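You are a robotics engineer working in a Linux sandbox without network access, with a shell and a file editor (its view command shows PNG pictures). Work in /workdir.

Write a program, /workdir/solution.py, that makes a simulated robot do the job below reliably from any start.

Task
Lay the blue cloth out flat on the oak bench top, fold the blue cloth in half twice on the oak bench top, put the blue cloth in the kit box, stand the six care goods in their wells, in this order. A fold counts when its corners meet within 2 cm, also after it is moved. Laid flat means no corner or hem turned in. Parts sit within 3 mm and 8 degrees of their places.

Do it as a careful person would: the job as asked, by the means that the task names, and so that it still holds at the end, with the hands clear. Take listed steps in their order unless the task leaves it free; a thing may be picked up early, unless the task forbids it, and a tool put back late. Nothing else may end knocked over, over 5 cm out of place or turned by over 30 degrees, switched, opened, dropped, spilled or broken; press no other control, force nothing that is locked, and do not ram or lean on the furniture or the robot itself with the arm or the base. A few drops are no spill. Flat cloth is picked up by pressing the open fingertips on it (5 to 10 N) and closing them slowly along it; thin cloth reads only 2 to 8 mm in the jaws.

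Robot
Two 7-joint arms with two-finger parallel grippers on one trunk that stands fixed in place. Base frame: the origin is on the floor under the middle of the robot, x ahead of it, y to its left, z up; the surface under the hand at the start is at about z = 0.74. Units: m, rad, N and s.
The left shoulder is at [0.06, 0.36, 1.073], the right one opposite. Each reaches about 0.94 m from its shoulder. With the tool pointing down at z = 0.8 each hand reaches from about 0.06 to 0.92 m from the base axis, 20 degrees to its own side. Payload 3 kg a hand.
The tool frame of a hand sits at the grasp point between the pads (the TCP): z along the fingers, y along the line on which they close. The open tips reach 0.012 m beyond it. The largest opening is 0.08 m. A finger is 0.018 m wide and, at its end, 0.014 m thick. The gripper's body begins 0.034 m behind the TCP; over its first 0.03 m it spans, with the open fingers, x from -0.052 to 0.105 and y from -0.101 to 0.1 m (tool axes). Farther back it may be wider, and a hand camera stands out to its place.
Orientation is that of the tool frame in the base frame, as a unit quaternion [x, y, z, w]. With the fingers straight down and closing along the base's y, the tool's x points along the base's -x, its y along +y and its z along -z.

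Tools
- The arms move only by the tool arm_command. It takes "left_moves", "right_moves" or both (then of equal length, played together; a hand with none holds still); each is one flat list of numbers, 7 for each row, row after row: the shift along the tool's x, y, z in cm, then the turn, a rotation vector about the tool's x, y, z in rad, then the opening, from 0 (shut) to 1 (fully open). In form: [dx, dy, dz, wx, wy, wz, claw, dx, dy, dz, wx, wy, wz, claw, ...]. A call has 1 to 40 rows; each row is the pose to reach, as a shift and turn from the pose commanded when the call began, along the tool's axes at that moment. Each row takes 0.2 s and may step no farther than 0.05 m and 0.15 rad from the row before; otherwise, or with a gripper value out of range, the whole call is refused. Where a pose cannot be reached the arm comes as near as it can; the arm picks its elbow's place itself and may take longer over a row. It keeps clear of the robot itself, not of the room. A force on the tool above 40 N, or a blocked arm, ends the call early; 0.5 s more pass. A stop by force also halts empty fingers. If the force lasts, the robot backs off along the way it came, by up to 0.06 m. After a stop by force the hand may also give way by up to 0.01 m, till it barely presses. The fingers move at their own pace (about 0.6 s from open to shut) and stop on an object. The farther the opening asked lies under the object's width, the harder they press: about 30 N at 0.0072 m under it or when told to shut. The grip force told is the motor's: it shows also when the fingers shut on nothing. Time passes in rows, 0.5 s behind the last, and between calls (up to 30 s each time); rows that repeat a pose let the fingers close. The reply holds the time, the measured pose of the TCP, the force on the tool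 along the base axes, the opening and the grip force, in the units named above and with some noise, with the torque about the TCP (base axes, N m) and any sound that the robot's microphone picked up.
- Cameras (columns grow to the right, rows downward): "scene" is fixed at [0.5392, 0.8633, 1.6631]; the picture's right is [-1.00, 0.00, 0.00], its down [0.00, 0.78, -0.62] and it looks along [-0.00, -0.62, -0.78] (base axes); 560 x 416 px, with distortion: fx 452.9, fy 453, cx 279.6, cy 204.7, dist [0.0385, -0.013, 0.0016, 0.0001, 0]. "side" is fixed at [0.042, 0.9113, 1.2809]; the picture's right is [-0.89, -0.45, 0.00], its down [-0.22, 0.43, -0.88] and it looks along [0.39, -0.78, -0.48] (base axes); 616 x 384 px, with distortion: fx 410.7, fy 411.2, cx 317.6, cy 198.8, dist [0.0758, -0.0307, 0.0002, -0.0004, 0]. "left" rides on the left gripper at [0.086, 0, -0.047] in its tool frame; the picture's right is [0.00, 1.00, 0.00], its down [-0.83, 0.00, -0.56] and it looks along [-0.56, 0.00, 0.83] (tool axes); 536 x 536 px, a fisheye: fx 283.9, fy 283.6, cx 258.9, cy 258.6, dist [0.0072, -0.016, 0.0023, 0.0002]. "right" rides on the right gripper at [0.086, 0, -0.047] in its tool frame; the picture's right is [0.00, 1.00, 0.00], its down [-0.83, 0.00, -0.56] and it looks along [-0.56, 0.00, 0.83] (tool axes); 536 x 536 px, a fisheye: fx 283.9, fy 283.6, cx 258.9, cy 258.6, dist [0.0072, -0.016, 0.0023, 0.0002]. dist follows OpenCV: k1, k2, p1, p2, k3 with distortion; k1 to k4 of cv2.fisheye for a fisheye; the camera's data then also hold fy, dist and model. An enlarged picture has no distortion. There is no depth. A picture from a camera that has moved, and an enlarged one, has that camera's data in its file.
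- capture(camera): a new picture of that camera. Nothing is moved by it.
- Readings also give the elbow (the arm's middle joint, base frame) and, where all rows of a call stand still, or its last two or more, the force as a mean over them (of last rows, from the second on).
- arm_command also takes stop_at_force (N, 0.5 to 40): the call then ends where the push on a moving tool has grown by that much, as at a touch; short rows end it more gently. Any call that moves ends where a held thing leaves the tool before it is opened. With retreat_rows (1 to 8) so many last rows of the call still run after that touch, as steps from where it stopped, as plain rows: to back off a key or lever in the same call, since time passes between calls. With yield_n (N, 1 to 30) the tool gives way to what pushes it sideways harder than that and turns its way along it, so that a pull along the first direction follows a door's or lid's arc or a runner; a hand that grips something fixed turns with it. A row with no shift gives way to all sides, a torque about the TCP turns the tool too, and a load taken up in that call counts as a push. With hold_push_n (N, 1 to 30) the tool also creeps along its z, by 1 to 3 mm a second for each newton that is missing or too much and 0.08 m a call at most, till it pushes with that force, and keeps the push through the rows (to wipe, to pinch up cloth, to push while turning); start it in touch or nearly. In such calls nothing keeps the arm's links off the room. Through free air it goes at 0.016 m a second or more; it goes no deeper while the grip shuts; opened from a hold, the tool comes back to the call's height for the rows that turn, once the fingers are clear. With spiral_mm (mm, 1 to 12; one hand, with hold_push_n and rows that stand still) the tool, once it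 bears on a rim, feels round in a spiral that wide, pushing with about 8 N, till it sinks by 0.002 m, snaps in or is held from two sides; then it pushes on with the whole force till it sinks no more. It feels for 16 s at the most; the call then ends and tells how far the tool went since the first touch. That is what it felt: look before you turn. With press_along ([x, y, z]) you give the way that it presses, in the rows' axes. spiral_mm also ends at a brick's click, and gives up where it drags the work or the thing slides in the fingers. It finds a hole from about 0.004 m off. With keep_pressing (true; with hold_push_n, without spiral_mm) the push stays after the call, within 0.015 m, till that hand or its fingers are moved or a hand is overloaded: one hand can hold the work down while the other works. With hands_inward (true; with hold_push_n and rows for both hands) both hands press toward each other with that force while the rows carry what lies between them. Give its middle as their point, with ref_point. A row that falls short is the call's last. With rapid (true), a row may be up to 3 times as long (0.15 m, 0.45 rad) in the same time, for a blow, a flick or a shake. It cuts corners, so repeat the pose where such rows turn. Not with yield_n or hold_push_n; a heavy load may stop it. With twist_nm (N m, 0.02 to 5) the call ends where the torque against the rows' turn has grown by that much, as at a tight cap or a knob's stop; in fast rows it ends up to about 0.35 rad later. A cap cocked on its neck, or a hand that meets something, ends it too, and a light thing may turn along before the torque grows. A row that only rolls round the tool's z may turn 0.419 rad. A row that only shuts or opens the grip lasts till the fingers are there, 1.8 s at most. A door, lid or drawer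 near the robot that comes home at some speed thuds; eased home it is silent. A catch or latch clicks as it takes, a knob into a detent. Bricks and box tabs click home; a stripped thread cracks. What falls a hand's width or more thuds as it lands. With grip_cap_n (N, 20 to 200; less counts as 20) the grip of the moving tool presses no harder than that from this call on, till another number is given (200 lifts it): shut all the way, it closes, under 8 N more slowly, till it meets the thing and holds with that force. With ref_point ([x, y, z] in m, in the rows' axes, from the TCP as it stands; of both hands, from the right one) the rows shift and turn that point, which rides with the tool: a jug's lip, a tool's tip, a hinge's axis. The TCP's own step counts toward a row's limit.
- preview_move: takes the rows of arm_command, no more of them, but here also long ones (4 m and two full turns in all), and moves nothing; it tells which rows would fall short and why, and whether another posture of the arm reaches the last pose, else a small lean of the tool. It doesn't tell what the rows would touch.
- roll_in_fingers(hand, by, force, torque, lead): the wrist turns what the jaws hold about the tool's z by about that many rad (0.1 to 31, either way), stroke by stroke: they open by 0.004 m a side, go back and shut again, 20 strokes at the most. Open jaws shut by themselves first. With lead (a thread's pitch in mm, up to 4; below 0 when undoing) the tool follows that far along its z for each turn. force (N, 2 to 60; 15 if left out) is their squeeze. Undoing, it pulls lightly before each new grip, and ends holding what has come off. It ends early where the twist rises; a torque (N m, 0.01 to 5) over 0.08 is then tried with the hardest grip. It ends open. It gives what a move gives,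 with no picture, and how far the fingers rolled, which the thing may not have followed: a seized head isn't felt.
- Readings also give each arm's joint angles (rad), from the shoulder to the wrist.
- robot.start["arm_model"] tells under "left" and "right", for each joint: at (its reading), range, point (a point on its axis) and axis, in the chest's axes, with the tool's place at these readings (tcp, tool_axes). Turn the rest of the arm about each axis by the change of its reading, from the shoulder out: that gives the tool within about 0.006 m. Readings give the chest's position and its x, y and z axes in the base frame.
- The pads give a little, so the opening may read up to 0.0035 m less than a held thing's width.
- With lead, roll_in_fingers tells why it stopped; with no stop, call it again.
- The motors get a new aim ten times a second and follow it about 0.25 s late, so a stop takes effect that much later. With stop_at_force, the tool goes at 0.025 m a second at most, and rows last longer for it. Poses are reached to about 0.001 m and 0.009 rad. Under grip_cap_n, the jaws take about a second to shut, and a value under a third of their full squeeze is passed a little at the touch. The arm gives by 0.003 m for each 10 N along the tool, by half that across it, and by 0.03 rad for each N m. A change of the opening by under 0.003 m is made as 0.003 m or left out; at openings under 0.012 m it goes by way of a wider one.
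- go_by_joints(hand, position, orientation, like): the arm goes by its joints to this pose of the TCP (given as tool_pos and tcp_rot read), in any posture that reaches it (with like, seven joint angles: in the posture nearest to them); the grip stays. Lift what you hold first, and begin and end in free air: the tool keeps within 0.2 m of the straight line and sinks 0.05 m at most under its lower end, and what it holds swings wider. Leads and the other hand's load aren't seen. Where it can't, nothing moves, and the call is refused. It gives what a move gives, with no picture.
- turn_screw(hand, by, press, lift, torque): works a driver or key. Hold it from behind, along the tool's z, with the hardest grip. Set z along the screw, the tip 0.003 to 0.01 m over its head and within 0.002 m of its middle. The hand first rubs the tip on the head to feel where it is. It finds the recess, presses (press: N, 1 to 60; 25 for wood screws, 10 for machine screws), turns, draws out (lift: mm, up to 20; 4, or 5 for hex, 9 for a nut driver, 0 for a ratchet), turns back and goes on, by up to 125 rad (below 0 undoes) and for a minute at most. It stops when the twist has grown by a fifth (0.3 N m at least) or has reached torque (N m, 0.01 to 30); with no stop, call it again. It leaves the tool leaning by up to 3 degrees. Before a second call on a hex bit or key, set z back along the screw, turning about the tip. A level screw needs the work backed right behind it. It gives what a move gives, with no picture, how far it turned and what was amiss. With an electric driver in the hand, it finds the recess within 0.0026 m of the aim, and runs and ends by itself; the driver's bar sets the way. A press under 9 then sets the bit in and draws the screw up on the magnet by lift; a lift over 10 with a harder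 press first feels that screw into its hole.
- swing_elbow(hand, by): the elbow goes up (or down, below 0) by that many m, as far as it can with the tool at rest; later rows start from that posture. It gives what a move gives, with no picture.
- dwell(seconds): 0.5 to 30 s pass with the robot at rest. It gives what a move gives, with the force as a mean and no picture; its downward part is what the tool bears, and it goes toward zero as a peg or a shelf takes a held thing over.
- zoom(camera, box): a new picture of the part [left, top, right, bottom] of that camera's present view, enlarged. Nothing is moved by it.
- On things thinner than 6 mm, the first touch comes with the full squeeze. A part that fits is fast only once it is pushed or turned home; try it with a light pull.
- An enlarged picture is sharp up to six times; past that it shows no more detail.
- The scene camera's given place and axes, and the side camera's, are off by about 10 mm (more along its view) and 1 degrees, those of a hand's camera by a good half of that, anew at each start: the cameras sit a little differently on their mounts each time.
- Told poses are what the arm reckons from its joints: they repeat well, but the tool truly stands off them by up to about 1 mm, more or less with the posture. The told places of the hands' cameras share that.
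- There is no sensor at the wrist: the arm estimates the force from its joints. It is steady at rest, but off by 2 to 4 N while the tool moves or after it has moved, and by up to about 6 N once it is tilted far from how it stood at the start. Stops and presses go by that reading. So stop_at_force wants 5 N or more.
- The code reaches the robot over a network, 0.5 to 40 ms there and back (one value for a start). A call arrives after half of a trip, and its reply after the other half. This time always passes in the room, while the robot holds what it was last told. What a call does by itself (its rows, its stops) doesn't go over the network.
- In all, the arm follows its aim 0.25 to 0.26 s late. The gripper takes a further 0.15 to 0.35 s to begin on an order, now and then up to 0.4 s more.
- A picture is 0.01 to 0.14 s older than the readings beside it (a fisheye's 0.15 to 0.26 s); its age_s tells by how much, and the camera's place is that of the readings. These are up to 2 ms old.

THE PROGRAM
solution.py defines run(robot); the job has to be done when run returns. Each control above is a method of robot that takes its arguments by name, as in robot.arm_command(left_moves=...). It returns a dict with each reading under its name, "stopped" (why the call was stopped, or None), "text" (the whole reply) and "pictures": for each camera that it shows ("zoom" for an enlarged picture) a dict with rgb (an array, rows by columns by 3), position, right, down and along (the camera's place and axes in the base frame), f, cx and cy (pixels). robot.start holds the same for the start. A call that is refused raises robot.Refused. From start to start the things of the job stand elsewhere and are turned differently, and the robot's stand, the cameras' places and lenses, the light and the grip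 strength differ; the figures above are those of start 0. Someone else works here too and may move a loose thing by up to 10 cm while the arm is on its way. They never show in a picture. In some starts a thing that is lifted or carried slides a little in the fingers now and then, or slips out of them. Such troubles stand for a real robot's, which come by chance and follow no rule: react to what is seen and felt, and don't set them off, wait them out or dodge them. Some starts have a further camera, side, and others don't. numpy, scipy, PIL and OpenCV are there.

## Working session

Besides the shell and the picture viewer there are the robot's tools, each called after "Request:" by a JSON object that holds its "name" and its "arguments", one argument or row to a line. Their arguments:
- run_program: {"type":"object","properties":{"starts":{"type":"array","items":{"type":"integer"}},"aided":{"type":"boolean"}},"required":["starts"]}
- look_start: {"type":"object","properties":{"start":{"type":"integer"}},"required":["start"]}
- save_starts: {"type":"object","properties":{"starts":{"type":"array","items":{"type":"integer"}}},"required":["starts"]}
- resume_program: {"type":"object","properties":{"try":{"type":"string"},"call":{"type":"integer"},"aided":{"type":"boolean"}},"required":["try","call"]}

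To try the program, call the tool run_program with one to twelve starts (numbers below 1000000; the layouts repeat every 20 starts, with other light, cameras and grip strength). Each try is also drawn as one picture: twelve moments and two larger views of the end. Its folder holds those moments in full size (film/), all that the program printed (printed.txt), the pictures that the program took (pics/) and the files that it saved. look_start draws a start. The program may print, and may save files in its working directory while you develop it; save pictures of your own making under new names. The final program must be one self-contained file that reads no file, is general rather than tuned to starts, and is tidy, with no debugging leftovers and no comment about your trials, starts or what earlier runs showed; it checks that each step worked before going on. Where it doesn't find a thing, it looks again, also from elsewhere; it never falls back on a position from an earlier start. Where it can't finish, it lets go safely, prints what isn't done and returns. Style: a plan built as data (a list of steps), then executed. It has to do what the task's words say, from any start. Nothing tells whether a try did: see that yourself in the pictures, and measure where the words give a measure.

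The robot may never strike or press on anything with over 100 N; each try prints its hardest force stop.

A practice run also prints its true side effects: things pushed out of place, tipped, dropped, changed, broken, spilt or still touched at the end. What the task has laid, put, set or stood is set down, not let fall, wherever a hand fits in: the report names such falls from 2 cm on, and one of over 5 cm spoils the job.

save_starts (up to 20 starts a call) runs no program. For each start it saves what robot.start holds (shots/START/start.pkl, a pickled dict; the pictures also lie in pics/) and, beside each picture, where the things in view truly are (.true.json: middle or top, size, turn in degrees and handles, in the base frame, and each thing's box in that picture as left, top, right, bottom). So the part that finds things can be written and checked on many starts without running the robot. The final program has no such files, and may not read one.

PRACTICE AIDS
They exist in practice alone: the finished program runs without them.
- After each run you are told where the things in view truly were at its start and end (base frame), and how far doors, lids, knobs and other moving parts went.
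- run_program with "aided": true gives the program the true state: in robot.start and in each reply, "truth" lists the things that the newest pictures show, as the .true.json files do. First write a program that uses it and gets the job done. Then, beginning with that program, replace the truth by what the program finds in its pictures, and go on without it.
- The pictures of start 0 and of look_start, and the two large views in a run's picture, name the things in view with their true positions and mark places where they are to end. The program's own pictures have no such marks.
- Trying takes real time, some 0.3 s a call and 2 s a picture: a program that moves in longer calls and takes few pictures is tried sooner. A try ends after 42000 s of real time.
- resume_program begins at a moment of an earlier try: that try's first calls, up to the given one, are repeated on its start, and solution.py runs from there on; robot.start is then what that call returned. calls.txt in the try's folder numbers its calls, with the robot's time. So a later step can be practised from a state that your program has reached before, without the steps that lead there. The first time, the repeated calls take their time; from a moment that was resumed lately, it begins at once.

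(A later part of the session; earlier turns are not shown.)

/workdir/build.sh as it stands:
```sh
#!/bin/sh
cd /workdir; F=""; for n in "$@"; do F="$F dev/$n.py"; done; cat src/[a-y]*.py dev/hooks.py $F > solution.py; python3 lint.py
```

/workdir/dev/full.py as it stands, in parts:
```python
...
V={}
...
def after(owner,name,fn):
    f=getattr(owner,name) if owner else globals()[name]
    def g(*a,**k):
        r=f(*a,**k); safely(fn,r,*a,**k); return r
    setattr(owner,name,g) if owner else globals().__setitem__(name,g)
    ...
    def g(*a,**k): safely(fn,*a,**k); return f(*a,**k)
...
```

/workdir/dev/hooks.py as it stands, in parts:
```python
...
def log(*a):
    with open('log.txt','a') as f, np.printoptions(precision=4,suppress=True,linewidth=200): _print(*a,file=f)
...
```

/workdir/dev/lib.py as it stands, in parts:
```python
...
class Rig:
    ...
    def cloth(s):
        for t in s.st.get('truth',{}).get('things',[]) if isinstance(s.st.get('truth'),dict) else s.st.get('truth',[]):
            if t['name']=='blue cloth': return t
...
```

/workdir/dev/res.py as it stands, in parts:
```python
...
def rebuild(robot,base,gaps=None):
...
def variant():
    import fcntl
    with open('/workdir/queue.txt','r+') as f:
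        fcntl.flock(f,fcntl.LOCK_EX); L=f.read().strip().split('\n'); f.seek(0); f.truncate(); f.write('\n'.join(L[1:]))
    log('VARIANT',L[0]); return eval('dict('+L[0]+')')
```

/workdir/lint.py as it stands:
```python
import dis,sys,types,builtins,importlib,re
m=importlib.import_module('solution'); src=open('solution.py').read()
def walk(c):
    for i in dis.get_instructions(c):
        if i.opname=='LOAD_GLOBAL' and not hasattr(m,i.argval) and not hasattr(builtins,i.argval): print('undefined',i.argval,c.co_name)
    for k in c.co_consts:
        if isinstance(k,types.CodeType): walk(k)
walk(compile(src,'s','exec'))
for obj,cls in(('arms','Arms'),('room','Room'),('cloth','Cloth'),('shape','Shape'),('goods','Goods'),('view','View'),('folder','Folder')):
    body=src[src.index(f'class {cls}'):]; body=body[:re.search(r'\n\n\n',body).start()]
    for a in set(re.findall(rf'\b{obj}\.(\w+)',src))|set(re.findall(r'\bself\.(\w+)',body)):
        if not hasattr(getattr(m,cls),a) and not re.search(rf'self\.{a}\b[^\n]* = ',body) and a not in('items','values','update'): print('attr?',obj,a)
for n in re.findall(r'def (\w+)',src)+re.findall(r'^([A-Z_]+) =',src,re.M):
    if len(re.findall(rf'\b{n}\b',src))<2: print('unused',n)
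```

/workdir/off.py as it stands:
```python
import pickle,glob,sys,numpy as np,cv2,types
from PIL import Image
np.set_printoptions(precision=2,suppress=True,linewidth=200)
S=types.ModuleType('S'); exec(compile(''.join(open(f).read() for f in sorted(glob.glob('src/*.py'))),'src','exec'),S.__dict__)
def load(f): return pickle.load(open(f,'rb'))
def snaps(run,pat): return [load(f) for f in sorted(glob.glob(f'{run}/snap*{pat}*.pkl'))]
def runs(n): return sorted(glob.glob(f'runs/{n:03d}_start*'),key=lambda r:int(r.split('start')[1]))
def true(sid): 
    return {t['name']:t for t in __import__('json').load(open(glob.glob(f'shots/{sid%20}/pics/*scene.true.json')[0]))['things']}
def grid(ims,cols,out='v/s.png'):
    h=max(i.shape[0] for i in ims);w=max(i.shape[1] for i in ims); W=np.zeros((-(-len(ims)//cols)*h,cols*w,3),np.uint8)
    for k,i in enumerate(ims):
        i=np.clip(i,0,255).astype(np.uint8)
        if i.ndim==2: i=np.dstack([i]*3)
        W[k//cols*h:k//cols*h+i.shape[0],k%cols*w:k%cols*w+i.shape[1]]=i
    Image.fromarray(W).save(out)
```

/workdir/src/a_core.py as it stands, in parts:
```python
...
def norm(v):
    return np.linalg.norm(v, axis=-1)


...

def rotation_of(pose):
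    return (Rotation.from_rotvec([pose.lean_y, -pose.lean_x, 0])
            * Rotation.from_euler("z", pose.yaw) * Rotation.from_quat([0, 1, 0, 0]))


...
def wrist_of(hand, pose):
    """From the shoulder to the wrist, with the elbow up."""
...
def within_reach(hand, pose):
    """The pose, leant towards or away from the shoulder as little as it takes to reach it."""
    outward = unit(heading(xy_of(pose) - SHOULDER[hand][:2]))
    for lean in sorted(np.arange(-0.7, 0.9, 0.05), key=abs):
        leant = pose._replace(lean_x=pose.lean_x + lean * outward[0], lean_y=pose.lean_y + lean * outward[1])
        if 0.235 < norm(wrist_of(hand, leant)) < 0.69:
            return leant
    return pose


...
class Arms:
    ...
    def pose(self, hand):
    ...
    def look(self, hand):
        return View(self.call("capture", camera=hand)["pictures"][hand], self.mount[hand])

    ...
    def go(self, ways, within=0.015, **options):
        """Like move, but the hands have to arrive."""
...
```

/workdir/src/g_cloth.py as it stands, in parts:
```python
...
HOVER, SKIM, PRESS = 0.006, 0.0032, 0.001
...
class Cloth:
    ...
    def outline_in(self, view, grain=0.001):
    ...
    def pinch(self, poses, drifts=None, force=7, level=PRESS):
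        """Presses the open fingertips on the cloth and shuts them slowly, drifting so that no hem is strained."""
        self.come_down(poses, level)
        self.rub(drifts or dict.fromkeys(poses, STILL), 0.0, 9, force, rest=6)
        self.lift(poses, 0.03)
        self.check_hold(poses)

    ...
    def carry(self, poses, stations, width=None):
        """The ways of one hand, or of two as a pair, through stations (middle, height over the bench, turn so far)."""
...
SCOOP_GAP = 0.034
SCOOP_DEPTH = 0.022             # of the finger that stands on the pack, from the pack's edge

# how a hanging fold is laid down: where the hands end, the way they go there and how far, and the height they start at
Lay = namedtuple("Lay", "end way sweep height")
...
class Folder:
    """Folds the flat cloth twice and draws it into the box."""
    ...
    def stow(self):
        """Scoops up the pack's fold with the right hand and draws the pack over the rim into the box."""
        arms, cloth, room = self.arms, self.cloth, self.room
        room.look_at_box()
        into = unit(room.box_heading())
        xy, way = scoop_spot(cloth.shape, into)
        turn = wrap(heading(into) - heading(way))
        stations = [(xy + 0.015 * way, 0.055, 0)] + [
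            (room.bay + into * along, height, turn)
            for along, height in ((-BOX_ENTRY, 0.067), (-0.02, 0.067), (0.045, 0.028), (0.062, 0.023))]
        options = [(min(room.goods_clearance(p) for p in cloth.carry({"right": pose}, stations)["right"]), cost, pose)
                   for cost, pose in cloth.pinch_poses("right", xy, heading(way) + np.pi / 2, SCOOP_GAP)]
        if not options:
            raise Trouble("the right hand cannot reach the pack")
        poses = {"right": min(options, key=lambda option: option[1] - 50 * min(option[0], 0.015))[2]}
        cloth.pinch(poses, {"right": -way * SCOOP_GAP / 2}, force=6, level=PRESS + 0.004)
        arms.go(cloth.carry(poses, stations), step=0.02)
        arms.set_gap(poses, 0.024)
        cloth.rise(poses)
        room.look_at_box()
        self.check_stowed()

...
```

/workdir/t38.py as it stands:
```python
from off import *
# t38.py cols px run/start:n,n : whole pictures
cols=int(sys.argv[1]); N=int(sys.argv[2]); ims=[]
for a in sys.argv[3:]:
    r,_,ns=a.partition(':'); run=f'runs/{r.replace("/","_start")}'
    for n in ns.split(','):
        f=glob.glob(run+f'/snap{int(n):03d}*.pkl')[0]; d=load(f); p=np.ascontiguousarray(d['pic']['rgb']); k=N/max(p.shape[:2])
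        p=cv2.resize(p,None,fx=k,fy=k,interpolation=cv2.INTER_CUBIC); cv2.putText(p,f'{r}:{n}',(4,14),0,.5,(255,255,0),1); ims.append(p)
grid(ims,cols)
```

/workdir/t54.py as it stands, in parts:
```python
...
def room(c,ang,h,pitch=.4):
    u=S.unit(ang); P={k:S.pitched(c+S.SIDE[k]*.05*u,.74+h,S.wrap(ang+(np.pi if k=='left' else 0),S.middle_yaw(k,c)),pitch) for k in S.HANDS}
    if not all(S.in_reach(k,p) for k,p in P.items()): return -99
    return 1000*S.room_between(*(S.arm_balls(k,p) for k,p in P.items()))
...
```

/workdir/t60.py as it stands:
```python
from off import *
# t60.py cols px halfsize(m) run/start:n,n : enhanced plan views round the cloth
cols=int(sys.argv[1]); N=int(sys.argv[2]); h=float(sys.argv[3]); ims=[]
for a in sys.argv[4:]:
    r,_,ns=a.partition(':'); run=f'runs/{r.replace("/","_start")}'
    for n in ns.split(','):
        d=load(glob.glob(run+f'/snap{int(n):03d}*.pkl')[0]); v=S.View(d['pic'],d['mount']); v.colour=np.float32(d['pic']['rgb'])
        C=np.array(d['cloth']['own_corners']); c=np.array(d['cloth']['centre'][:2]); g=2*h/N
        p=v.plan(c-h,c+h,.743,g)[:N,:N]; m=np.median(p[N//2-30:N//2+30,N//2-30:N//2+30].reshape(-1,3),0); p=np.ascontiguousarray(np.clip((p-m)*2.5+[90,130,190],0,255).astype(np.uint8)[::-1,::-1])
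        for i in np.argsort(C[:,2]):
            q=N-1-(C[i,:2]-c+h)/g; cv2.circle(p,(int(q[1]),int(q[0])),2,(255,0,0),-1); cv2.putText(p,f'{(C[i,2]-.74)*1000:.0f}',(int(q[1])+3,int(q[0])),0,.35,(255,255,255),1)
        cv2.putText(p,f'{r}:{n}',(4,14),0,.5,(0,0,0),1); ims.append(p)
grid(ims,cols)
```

```bash
cd /workdir && for f in runs/0[3-7]*_start*/log.txt; do grep -v '^#' $f | awk -v f=$f '/^SHAPE f2/{p=$0} /^hold/{h=$0} /^SHAPE box/{ if(p!=""){split(f,a,"/"); sub(/.*frame/,"",p); x=$0; sub(/.*frame/,"",x); sub(/\[\[.*/,"",p); sub(/\[\[.*/,"",x); print a[2], p, h, x; p=""}}'; done | sed 's/| open [0-9.]*//g' | cut -c1-200; python3 t60.py 3 500 0.11 070/102:2,3 065/119:39,42 065/101:30,33
```

```text
030_start2  [147 148] miss 5  top 0.761 [ 4 17 19  2 17  6]   SHAPE box  top 0.759 [4 9 8 1 7 4] 
031_start2  [148 149] miss 9  top 0.763 [13 32 23  3 25 17]   SHAPE box  top 0.764 [14 27 10  7 17 19] 
037_start20  [144 145] miss 6  top 0.763 [ 6  4 13 15  6 10]  hold {'right': 0.003}  [146 147] miss 10  top 0.767 [10 12  9  9  5  4] 
037_start22  [148 150] miss 8  top 0.759 [ 1 11 14  4 11  3]  hold {'right': 0.0028}  [149 151] miss 6  top 0.761 [ 2 12 15  4 12  4] 
037_start23  [153 157] miss 33  top 0.776 [45 38 23  7 17 47]  hold {'right': 0.0018}  [152 163] miss 23  top 0.775 [37 34 30 15 16 45] 
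037_start24  [150 159] miss 11  top 0.762 [13 27  3 32 35 25]  hold {'right': 0.0019}  [153 166] miss 20  top 0.77 [12 27 13 19 32 17] 
037_start25  [146 152] miss 10  top 0.762 [ 6 25 19  2 18  6]  hold {'right': 0.0031}  [147 159] miss 14  top 0.762 [ 9 25 18  3 17  8] 
037_start27  [149 158] miss 16  top 0.76 [ 5 26 32  5 30  6]  hold {'right': 0.0019}  [151 161] miss 17  top 0.775 [ 3 24 19 14 26 12] 
037_start33  [158 158] miss 17  top 0.772 [ 6 35 14 28 41 22]  hold {'right': 0.0021}  [163 166] miss 22  top 0.772 [ 5 40  9 36 44 31] 
037_start36  [149 152] miss 19  top 0.77 [ 6 23 19  6 17  7]  hold {'right': 0.0023}  [147 159] miss 16  top 0.77 [ 6 21 18  5 15  5] 
037_start37  [156 164] miss 23  top 0.773 [38 55 18  6 16 38]  hold {'right': 0.0019}  [158 173] miss 27  top 0.771 [41 53 12  5 11 42] 
039_start49  [144 146] miss 5  top 0.758 [12 17 12 11  5 19]  hold {'right': 0.0022}  [149 150] miss 7  top 0.762 [12 16  9 10  4 17] 
039_start53  [150 151] miss 10  top 0.764 [ 9  3 17 14 11 18]  hold {'right': 0.0018}  [153 161] miss 16  top 0.767 [22  1 16 10 22 17] 
039_start54  [147 150] miss 9  top 0.757 [ 1 15 19  6 15  7]  hold {'right': 0.0031}  [150 150] miss 6  top 0.758 [ 1  7 14  7  7  8] 
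039_start56  [144 159] miss 14  top 0.775 [15 29 20 16 29  9]  hold {'right': 0.0036}  [145 163] miss 12  top 0.771 [15 29 18 12 23 11] 
039_start58  [149 164] miss 23  top 0.783 [ 8 54  5 56 61 49]  hold {'right': 0.0029}  [161 162] miss 24  top 0.764 [ 5 45 15 33 45 32] 
061_start85  [148 148] miss 5  top 0.754 [22 24  2  3  4 24]  hold {'right': 0.004}  [150 151] miss 6  top 0.758 [2 6 1 3 4 5] 
061_start86  [145 149] miss 5  top 0.754 [ 3 10  6  4 10  6]  hold {'right': 0.0045}  [149 150] miss 5  top 0.759 [4 6 5 3 7 4] 
061_start88  [146 148] miss 8  top 0.763 [16 11  7 12 10 18]  hold {'right': 0.0026}  [147 157] miss 7  top 0.764 [15 21  1 11 11 21] 
064_start54  [148 148] miss 5  top 0.754 [ 1  8 12  6  9  7]  hold {'right': 0.0031}  [150 151] miss 5  top 0.759 [ 1  4 12  7  5  8] 
065_start101  [147 147] miss 6  top 0.756 [ 3 14 14  3 13  5]  hold {'right': 0.0043}  [148 150] miss 6  top 0.758 [1 5 8 4 5 5] 
065_start119  [147 150] miss 8  top 0.762 [14 16 18  5 18 14]  hold {'right': 0.0022}  [153 164] miss 18  top 0.769 [41 21 17  5 21 37] 
070_start102  [146 150] miss 5  top 0.754 [ 3 22 23  3 24  5]  hold {'right': 0.0022}  [151 164] miss 14  top 0.762 [ 4 19  8 18 20 18] 
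```

View /workdir/v/s.png

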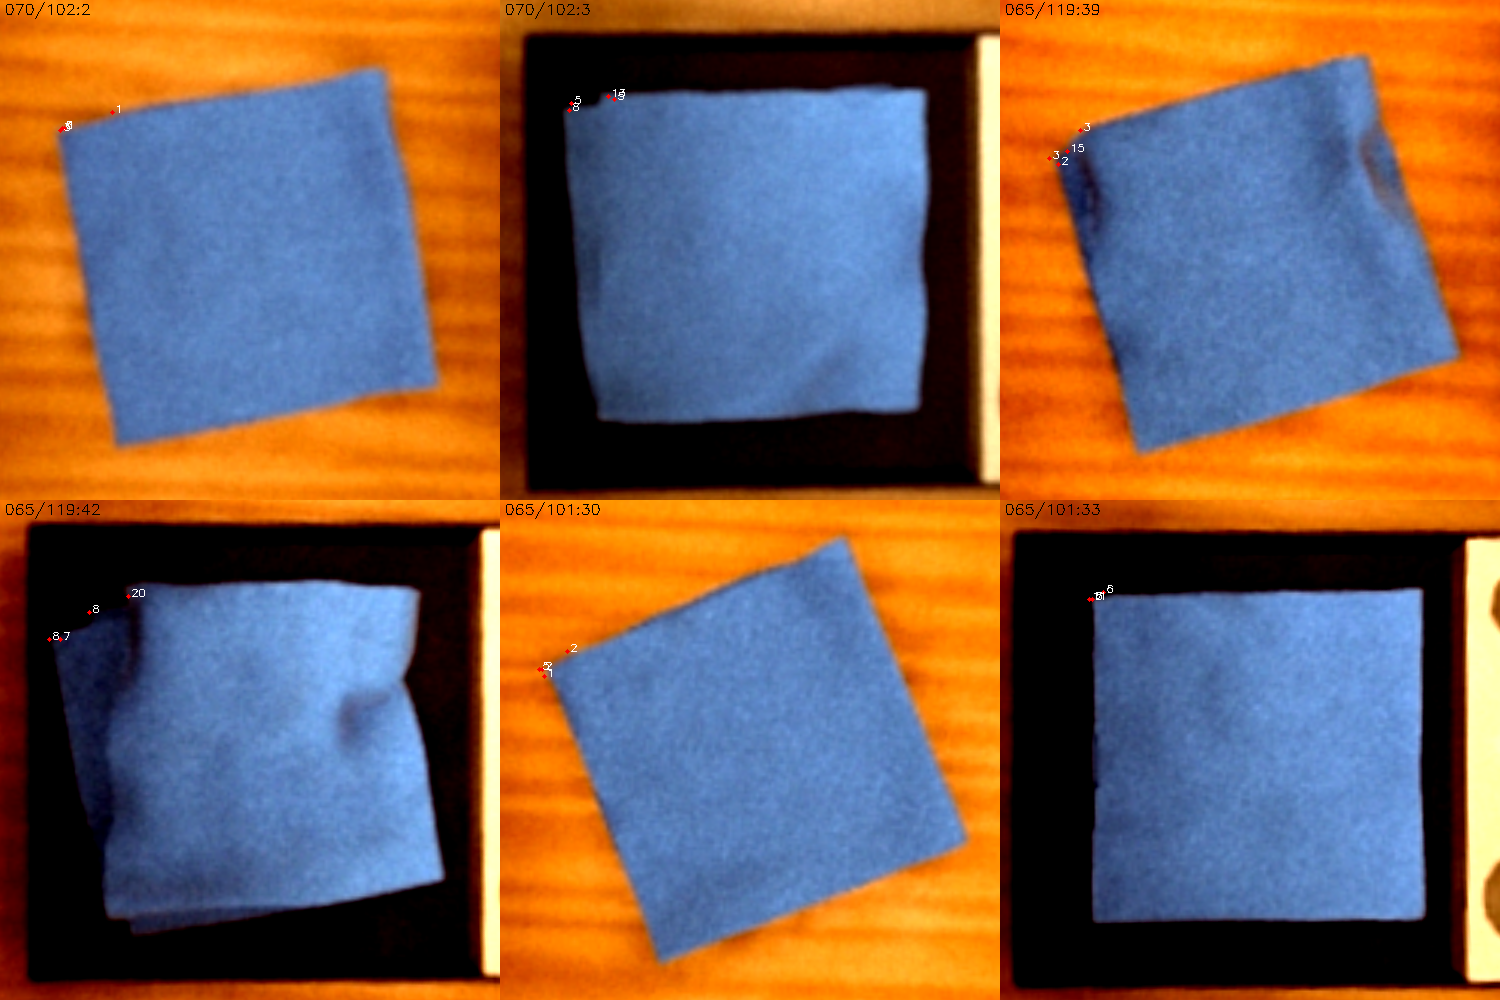

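```bash
cd /workdir && cat runs/070_start102/calls.txt | tail -24 | cut -c1-150; grep -o 'real=[0-9]*' runs/070_start102/log.txt | tr '\n' ' '; cat dev/hooks.py
```

```text
98 191.8 s arm_command
99 195.1 s arm_command
100 195.2 s capture
101 196.6 s arm_command
102 196.6 s capture
103 201.2 s arm_command
104 202.9 s arm_command
105 215.4 s arm_command
106 217.3 s arm_command
107 220.6 s arm_command
108 224.0 s arm_command
109 225.6 s arm_command
110 227.5 s arm_command
111 231.4 s arm_command
112 231.4 s capture
113 236.3 s arm_command
114 237.8 s arm_command
115 241.8 s arm_command
116 242.5 s arm_command
117 245.8 s arm_command
118 246.8 s arm_command
119 248.3 s arm_command
120 252.1 s arm_command
121 252.1 s capture
real=6 real=18 real=30 real=174 real=196 real=238 real=282 real=298 real=310 real=317 real=328 real=337 real=374 real=381 real=408 real=413 real=416 real=422 
# ================= development hooks
import time as _time, pickle as _pickle
_T0=_time.time(); _N=[0,0]; _ARMS=[None]; TAG=['']
_print=print
def log(*a):
    with open('log.txt','a') as f, np.printoptions(precision=4,suppress=True,linewidth=200): _print(*a,file=f)
def truth(name):
    for t in _ARMS[0].readings.get('truth') or []:
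        if t['name']==name: return t
_TR={}
_call=Arms.call
def _logged(self,control,**kw):
    _ARMS[0]=self
    try: r=_call(self,control,**kw)
    except Trouble as e:
        log('REFUSED',control,e); raise
    _N[0]+=1
    for t in r.get('truth') or []: _TR[t['name']]=t
    if control in('capture','zoom'):
        _N[1]+=1; cam=kw['camera']; c=truth('blue cloth')
        _pickle.dump({'pic':r['pictures'][cam if control=='capture' else 'zoom'],'cloth':c,'mount':self.mount.get(cam),'truth':r.get('truth'),'st':{k:v for k,v in self.readings.items() if k not in('pictures','text','truth')}},open(f'snap{_N[1]:03d}_{TAG[0]}_{cam}.pkl','wb'))
        log(f'#{_N[0]} snap{_N[1]} {cam} {TAG[0]}',(c.get('own_corners'),c.get('lies_open'),c.get('top_z')) if c else '')
    else:
        hs=[h for h in HANDS if h+'_moves' in kw or kw.get('hand')==h]
        n=max([len(kw.get(h+'_moves',[]))//7 for h in HANDS])
        msg=f"#{_N[0]} {control if control!='arm_command' else ''} n={n} {({k:v for k,v in kw.items() if 'moves' not in k and k not in('like','position','orientation','press_along')}) or ''} real={_time.time()-_T0:.0f} clk={r.get('clock')}"
        if control=='preview_move': msg+=' '+r['text']
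        else:
            for h in hs: msg+=f" {h[0].upper()}={np.round(self.pose(h)[:6],4).tolist()} F={r.get(h+'_force')} o={r.get(h+'_opening')} g={r.get(h+'_gripper_force')} e={r.get(h+'_elbow')[1]} q3={r.get(h+'_joint angles')[2]}"
            if r.get('stopped'): msg+=' STOP '+str(r['stopped'])[:200]
            extra=[l for l in r['text'].split('\n') if any(w in l for w in('short','reach','sound','heard','limit','left the')) and not r.get('stopped')]
            if extra: msg+='\nTEXT '+' | '.join(extra)[:400]
        log(msg)
    return r
Arms.call=_logged
_STARTS={(0.6581,0.2306):0,(0.4804,0.0669):1,(0.483,0.0473):2,(0.5956,0.2632):3,(0.676,0.1743):4,(0.5148,0.1834):5,(0.4802,0.0689):6,(0.5914,0.1984):7,(0.4807,0.2654):8,(0.5423,0.1109):9,(0.6035,0.1539):10,(0.6719,0.0375):11,(0.5235,0.2892):12,(0.5981,0.2269):13,(0.5152,0.0684):14,(0.603,0.1384):15,(0.4085,-0.0387):16,(0.4698,0.2728):17,(0.6165,0.19):18,(0.4077,0.0501):19}
def start_id(robot):
    p=np.array(robot.start['left_tool_pos'][:2]); return min(_STARTS.items(),key=lambda kv:np.linalg.norm(p-kv[0]))[1]
def thing(robot,name):
    return [t for t in robot.start['truth'] if t['name']==name][0]
```

```bash
cd /workdir && cat > dev/x.py <<'E'
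def run(robot):
    global SCOOP_GAP,SCOOP_DEPTH
    V.update(variant()); g=V.get; a,room,C=rebuild(robot,g('base','065_start102')); F=Folder(C); room.look_at_box=lambda:None
    SCOOP_DEPTH=g('depth',.022); SCOOP_GAP=SCOOP_DEPTH+g('out',.012)
    TAG[0]='see'; s=C.shape=C.outline_in(a.look('right'))
    def snap(*x): TAG[0]='hold'; a.look('right'); TAG[0]='see'
    after(Cloth,'check_hold',snap)
    try: F.stow()
    except Trouble as e: log('FAILED',e)
E
./build.sh res full x; echo "depth=.034" > queue.txt
```

```text
attr? room min
attr? goods get
unused start_id
unused thing
```

Request:
{"name": "resume_program", "arguments": {
  "try": "070_start102",
  "call": 112,
  "aided": true
}}

```text
start 102: the program ran to its end; ended at 253 s after 11 calls; force stops 0; side effects: none; picture: runs/071_start102/film.png
truly, at the start (base frame, m): blue cloth middle [0.53, 0.279, 0.759], its own corners [[0.459, 0.334, 0.76], [0.521, 0.277, 0.74], [0.5, 0.222, 0.742], [0.576, 0.364, 0.741]], 26% lying open; oak bench top top [0.59, -0.09, 0.74], turned -90.0 degrees; kit box top [0.5, -0.268, 0.744], turned -90.0 degrees; teal wash bottle middle [0.283, -0.321, 0.775], turned 44.0 degrees; yellow wax stick middle [0.377, -0.058, 0.768], turned -34.0 degrees; pink polish jar middle [0.299, -0.205, 0.761], turned 108.0 degrees; red dusting brush middle [0.355, -0.404, 0.768], turned 11.0 degrees; green silk reel middle [0.36, -0.578, 0.763], turned 87.0 degrees; purple pearl vial middle [0.33, -0.513, 0.765], turned -81.0 degrees; purple seed bead jar middle [0.875, 0.23, 0.782], turned -81.0 degrees; navy kit box middle [0.5, -0.32, 0.753], turned -90.0 degrees; green seed bead jar middle [0.885, 0.32, 0.782], turned -90.0 degrees; orange seed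 bead jar middle [0.87, 0.41, 0.782], turned -99.0 degrees
truly, at the end (base frame, m): blue cloth middle [0.507, -0.276, 0.748], its own corners [[0.568, -0.201, 0.751], [0.573, -0.202, 0.747], [0.575, -0.214, 0.745], [0.571, -0.218, 0.753]], 26% lying open; oak bench top top [0.59, -0.09, 0.74], turned -90.0 degrees; kit box top [0.5, -0.268, 0.744], turned -90.0 degrees; teal wash bottle middle [0.283, -0.321, 0.775], turned 44.0 degrees; yellow wax stick middle [0.511, -0.538, 0.768], turned -99.0 degrees; pink polish jar middle [0.299, -0.205, 0.761], turned 108.0 degrees; red dusting brush middle [0.355, -0.404, 0.768], turned 11.0 degrees; green silk reel middle [0.36, -0.578, 0.763], turned 87.0 degrees; purple pearl vial middle [0.33, -0.513, 0.765], turned -81.0 degrees; navy kit box middle [0.5, -0.32, 0.753], turned -90.0 degrees; orange seed bead jar middle [0.87, 0.41, 0.782], turned -99.0 degrees; green seed bead jar middle [0.885, 0.32, 0.782], turned -90.0 degrees
```

```bash
cd /workdir; grep -v '^#' runs/071_start102/log.txt | cut -c1-220;  grep -o 'real=[0-9]*' runs/071_start102/log.txt | tr '\n' ' '
```

```text
VARIANT depth=.034
DOWN [array([ 0.5032, -0.112 ,  0.758 ,  0.1829])]
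hold {'right': 0.0026}
SHAPE box area 0.271 frame [152 155] miss 10 | open 0.26 top 0.768 [ 6 12  9 17 15 17] [[-4, 8], [1, 7], [3, -5], [-1, -9]]
FAILED the cloth has not stayed folded
real=397 real=407 real=453 real=462 real=511 real=536 real=545 real=552 
```

```bash
cd /workdir; ls runs/071_start102/*.pkl; python3 t38.py 3 536 071/102:1,2,3; grep '^#' runs/071_start102/log.txt | cut -c1-260; grep '^#' runs/065_start101/log.txt | grep -A4 "hold_push_n': 6" | tail -6 | cut -c1-260
```

```text
runs/071_start102/snap001_see_right.pkl
runs/071_start102/snap002_hold_right.pkl
runs/071_start102/snap003_see_right.pkl
#1 snap1 right see ([[0.547, 0.034, 0.743], [0.548, 0.032, 0.741], [0.555, 0.011, 0.741], [0.548, 0.033, 0.746]], 0.26, 0.754)
#2  n=17  real=397 clk=236.5 L=[0.5799, 0.5194, 0.9605, -1.5736, 0.0042, -0.0014] F=[-0.3, -1.3, 0.1] o=0.0799 g=0.1 e=0.383 q3=-0.344 R=[0.5034, -0.1115, 0.7704, 0.1842, -0.0022, 0.0018] F=[-0.9, -0.1, -0.7] o=0.0458 g=0.0 e=-0.2679 q3=0.094
#3  n=5  real=407 clk=238.1 R=[0.5034, -0.1124, 0.7564, 0.1842, -0.002, -0.0002] F=[-0.6, -0.4, 0.6] o=0.0458 g=0.0 e=-0.2641 q3=0.086
#4  n=17 {'hold_push_n': 6} real=453 clk=242.0 R=[0.5008, -0.0902, 0.7543, 0.1802, 0.0038, 0.0024] F=[0.1, -2.0, 5.6] o=0.0026 g=33.5 e=-0.2529 q3=0.08
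#5  n=1  real=462 clk=242.8 R=[0.499, -0.0905, 0.7812, 0.1822, 0.0002, -0.002] F=[-0.7, 0.5, -1.4] o=0.0026 g=34.0 e=-0.261 q3=0.096
#6 snap2 right hold ([[0.544, 0.04, 0.743], [0.546, 0.038, 0.741], [0.554, 0.018, 0.741], [0.55, 0.028, 0.747]], 0.22, 0.791)
#7  n=14  real=511 clk=246.2 R=[0.5035, -0.3304, 0.763, 0.0, 0.002, 0.002] F=[-0.8, 1.9, -0.2] o=0.0026 g=34.0 e=-0.3508 q3=0.021
#8  n=1  real=536 clk=247.7 R=[0.5034, -0.3304, 0.7636, -0.0, 0.002, 0.0] F=[-0.3, -0.3, -0.5] o=0.0238 g=0.0 e=-0.3512 q3=0.021
#9  n=5  real=545 clk=249.4 R=[0.5036, -0.3306, 0.8634, 0.0, 0.002, 0.0] F=[-0.4, 1.1, -1.4] o=0.0238 g=0.1 e=-0.3541 q3=0.042
#10  n=16  real=552 clk=253.2 L=[0.5799, 0.5199, 0.9601, -1.5736, -0.0057, -0.0028] F=[-1.3, -0.3, 0.0] o=0.0799 g=0.1 e=0.383 q3=-0.344 R=[0.5034, -0.1919, 1.0405, 1.5708, -0.0014, -0.4522] F=[-0.5, -0.6, -0.8] o=0.0799 g=0.0 e=-0.3248 q3=0.251
#11 snap3 right see ([[0.568, -0.201, 0.751], [0.573, -0.202, 0.747], [0.575, -0.214, 0.745], [0.571, -0.218, 0.753]], 0.26, 0.768)
--
#140  n=17 {'hold_push_n': 6} real=2598 clk=291.6 R=[0.6281, -0.0436, 0.7542, 0.3701, -0.0011, 0.0059] F=[2.9, -0.8, 6.0] o=0.0047 g=6.6 e=-0.1849 q3=-0.227
#141  n=1  real=2609 clk=292.5 R=[0.6265, -0.0433, 0.7803, 0.372, -0.0023, 0.0016] F=[2.5, 2.4, -1.1] o=0.0043 g=5.4 e=-0.19 q3=-0.239
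#142  n=19  real=2656 clk=296.9 R=[0.653, -0.3828, 0.763, -0.004, 0.004, 0.004] F=[3.3, 1.3, -0.7] o=0.0043 g=5.4 e=-0.3071 q3=-0.321
#143  n=1  real=2667 clk=298.0 R=[0.653, -0.383, 0.7631, 0.006, 0.004, 0.002] F=[3.7, 0.9, -1.1] o=0.0245 g=0.2 e=-0.3071 q3=-0.319
#144  n=5  real=2674 clk=299.6 R=[0.6529, -0.3832, 0.863, 0.006, 0.004, 0.004] F=[1.5, 0.7, -1.7] o=0.0245 g=0.0 e=-0.311 q3=-0.443
```

View /workdir/v/s.png

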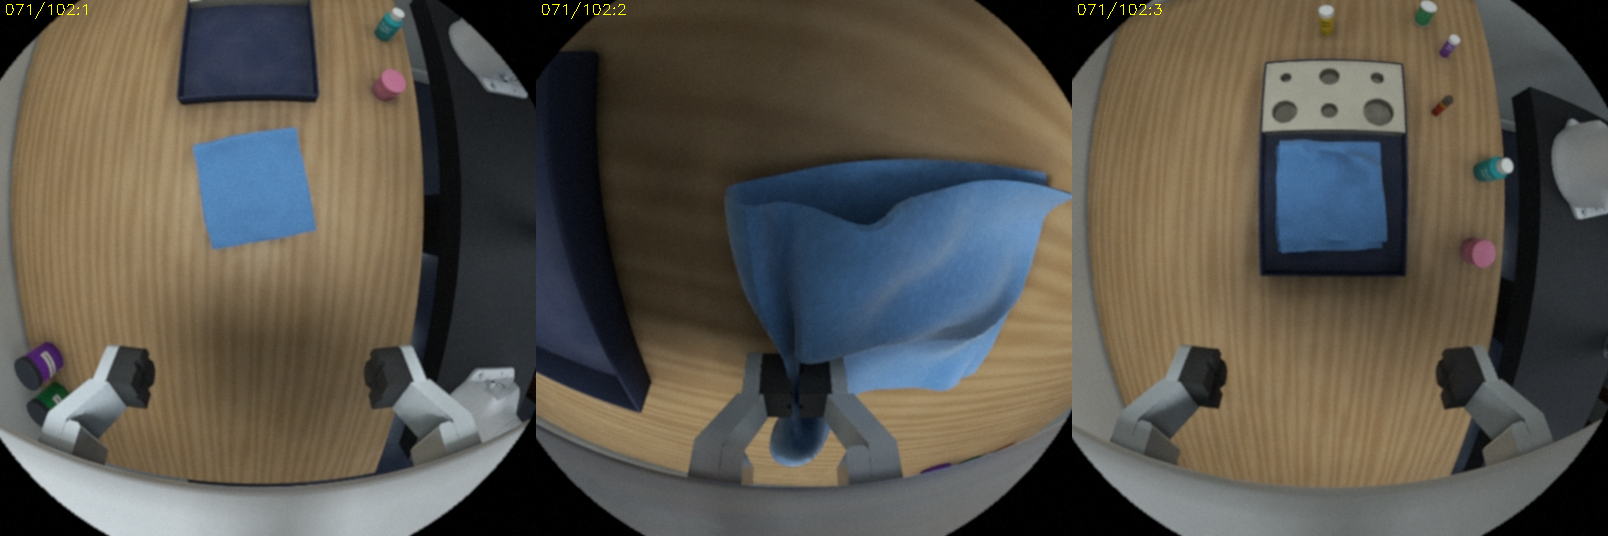

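```bash
cd /workdir && python3 - <<'E'
p='src/g_cloth.py'; s=open(p).read()
s=s.replace('''        poses = {"right": min(options, key=lambda option: option[1] - 50 * min(option[0], 0.015))[2]}
        cloth.pinch(poses, {"right": -way * SCOOP_GAP / 2}, force=6, level=PRESS + 0.004)
        arms.go(cloth.carry(poses, stations), step=0.02)
''','''        poses = {"right": min(options, key=lambda option: option[1] - 50 * min(option[0], 0.015))[2]}
        cloth.pinch({"right": leant(poses["right"], -SCOOP_LEAN * way)}, {"right": -way * SCOOP_GAP / 2},
                    force=6, level=PRESS + 0.004)
        arms.go(cloth.carry(poses, stations), step=0.02)
''')
s=s.replace('''SCOOP_DEPTH = 0.022             # of the finger that stands on the pack, from the pack's edge
''','''SCOOP_DEPTH = 0.022             # of the finger that stands on the pack, from the pack's edge
SCOOP_LEAN = 0.12               # brings the other finger down to the bench
''')
open(p,'w').write(s)
p='src/a_core.py'; s=open(p).read()
s=s.replace('''def rotation_of(pose):''','''def leant(pose, by):
    return pose._replace(lean_x=pose.lean_x + by[0], lean_y=pose.lean_y + by[1])


def rotation_of(pose):''')
s=s.replace('''    for lean in sorted(np.arange(-0.7, 0.9, 0.05), key=abs):
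        leant = pose._replace(lean_x=pose.lean_x + lean * outward[0], lean_y=pose.lean_y + lean * outward[1])
        if 0.235 < norm(wrist_of(hand, leant)) < 0.69:
            return leant
    return pose
''','''    options = (leant(pose, lean * outward) for lean in sorted(np.arange(-0.7, 0.9, 0.05), key=abs))
    return next((option for option in options if 0.235 < norm(wrist_of(hand, option)) < 0.69), pose)
''')
open(p,'w').write(s)
E
cat > dev/x.py <<'E'
def run(robot):
    global SCOOP_GAP,SCOOP_DEPTH,SCOOP_LEAN
    V.update(variant()); g=V.get; a,room,C=rebuild(robot,g('base','065_start102')); F=Folder(C); room.look_at_box=lambda:None
    SCOOP_DEPTH=g('depth',.022); SCOOP_GAP=SCOOP_DEPTH+g('out',.012); SCOOP_LEAN=g('lean',.12)
    TAG[0]='see'; s=C.shape=C.outline_in(a.look('right'))
    def snap(*x,**k): TAG[0]='hold'; a.look('right'); TAG[0]='see'
    after(Cloth,'check_hold',snap); after(Cloth,'rub',snap); after(Cloth,'come_down',snap)
    try: F.stow()
    except Trouble as e: log('FAILED',e)
E
./build.sh res full x; echo "depth=.026,lean=.12" > queue.txt
```

```text
attr? room min
attr? goods get
unused start_id
unused thing
```

Request:
{"name": "resume_program", "arguments": {
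  "try": "070_start102",
  "call": 112,
  "aided": true
}}

```text
start 102: the program ran to its end; ended at 253 s after 13 calls; force stops 0; side effects: none; picture: runs/072_start102/film.png
truly, at the start (base frame, m): blue cloth middle [0.53, 0.279, 0.759], its own corners [[0.459, 0.334, 0.76], [0.521, 0.277, 0.74], [0.5, 0.222, 0.742], [0.576, 0.364, 0.741]], 26% lying open; oak bench top top [0.59, -0.09, 0.74], turned -90.0 degrees; kit box top [0.5, -0.268, 0.744], turned -90.0 degrees; teal wash bottle middle [0.283, -0.321, 0.775], turned 44.0 degrees; yellow wax stick middle [0.377, -0.058, 0.768], turned -34.0 degrees; pink polish jar middle [0.299, -0.205, 0.761], turned 108.0 degrees; red dusting brush middle [0.355, -0.404, 0.768], turned 11.0 degrees; green silk reel middle [0.36, -0.578, 0.763], turned 87.0 degrees; purple pearl vial middle [0.33, -0.513, 0.765], turned -81.0 degrees; purple seed bead jar middle [0.875, 0.23, 0.782], turned -81.0 degrees; navy kit box middle [0.5, -0.32, 0.753], turned -90.0 degrees; green seed bead jar middle [0.885, 0.32, 0.782], turned -90.0 degrees; orange seed bead jar middle [0.87, 0.41, 0.782], turned -99.0 degrees
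truly, at the end (base frame, m): blue cloth middle [0.507, -0.271, 0.747], its own corners [[0.573, -0.201, 0.749], [0.575, -0.201, 0.747], [0.573, -0.211, 0.745], [0.572, -0.202, 0.752]], 26% lying open; oak bench top top [0.59, -0.09, 0.74], turned -90.0 degrees; kit box top [0.5, -0.268, 0.744], turned -90.0 degrees; teal wash bottle middle [0.283, -0.321, 0.775], turned 44.0 degrees; yellow wax stick middle [0.511, -0.538, 0.768], turned -99.0 degrees; pink polish jar middle [0.299, -0.205, 0.761], turned 108.0 degrees; red dusting brush middle [0.355, -0.404, 0.768], turned 11.0 degrees; green silk reel middle [0.36, -0.578, 0.763], turned 87.0 degrees; purple pearl vial middle [0.33, -0.513, 0.765], turned -81.0 degrees; navy kit box middle [0.5, -0.32, 0.753], turned -90.0 degrees; orange seed bead jar middle [0.87, 0.41, 0.782], turned -99.0 degrees; green seed bead jar middle [0.885, 0.32, 0.782], turned -90.0 degrees
```

```bash
cd /workdir; cut -c1-220 runs/072_start102/log.txt; python3 t38.py 4 450 072/102:2,3,4,5
```

```text
VARIANT depth=.026,lean=.12
#1 snap1 right see ([[0.547, 0.034, 0.743], [0.548, 0.032, 0.741], [0.555, 0.011, 0.741], [0.548, 0.033, 0.746]], 0.26, 0.754)
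DOWN [array([ 0.5043, -0.1162,  0.758 ,  0.18  ])]
#2  n=17  real=18 clk=236.4 L=[0.5799, 0.5195, 0.9604, -1.5736, 0.0042, -0.0014] F=[-0.2, -1.0, -0.6] o=0.0799 g=0.0 e=0.383 q3=-0.344 R=[0.5051, -0.116, 0.7705, 0.1846, -0.0228, 0.1165] F=[-1.2, -0.1, -0.6] o=0.0377 g=0
#3  n=5  real=26 clk=238.0 R=[0.5042, -0.1162, 0.7586, 0.1766, -0.0204, 0.1168] F=[-0.1, 0.3, 0.4] o=0.0377 g=0.1 e=-0.2751 q3=0.159
#4 snap2 right hold ([[0.547, 0.034, 0.743], [0.548, 0.032, 0.741], [0.555, 0.011, 0.741], [0.548, 0.033, 0.746]], 0.26, 0.754)
#5  n=17 {'hold_push_n': 6} real=77 clk=242.0 R=[0.5015, -0.0977, 0.754, 0.1746, -0.0163, 0.1171] F=[0.6, -4.0, 7.1] o=0.0043 g=4.9 e=-0.2649 q3=0.15
#6 snap3 right hold ([[0.544, 0.043, 0.743], [0.546, 0.041, 0.741], [0.554, 0.02, 0.741], [0.546, 0.041, 0.746]], 0.25, 0.756)
#7  n=1  real=88 clk=242.8 R=[0.5001, -0.0975, 0.781, 0.1746, -0.0185, 0.119] F=[-1.0, 0.0, -2.3] o=0.0038 g=3.7 e=-0.2721 q3=0.159
hold {'right': 0.0038}
#8 snap4 right hold ([[0.546, 0.037, 0.744], [0.548, 0.036, 0.741], [0.554, 0.016, 0.741], [0.547, 0.035, 0.747]], 0.24, 0.783)
#9  n=14  real=128 clk=246.2 R=[0.5045, -0.3309, 0.7629, 0.008, -0.002, 0.004] F=[-0.9, 1.7, -0.2] o=0.0041 g=4.6 e=-0.339 q3=-0.037
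#10  n=1  real=142 clk=247.4 R=[0.5044, -0.3308, 0.763, 0.008, -0.002, 0.004] F=[-0.7, 1.6, -0.5] o=0.024 g=0.0 e=-0.339 q3=-0.038
#11  n=5  real=151 clk=248.9 R=[0.5039, -0.3301, 0.8632, 0.008, -0.002, 0.004] F=[1.0, -0.1, -1.9] o=0.024 g=0.1 e=-0.3491 q3=-0.084
#12  n=16  real=161 clk=252.6 L=[0.5803, 0.5199, 0.9603, -1.5736, -0.0042, -0.0014] F=[0.3, 0.0, -0.3] o=0.0799 g=0.1 e=0.383 q3=-0.344 R=[0.5041, -0.1912, 1.0398, 1.5708, 0.0014, -0.455] F=[-0.4, -0.8, -0.2] o=0.0797 g=
#13 snap5 right see ([[0.573, -0.201, 0.749], [0.575, -0.201, 0.747], [0.573, -0.211, 0.745], [0.572, -0.202, 0.752]], 0.26, 0.758)
SHAPE box area 0.276 frame [151 153] miss 5 | open 0.26 top 0.758 [ 2 10 11  3 10  5] [[0, 3], [2, 3], [0, -7], [-1, 2]]
```

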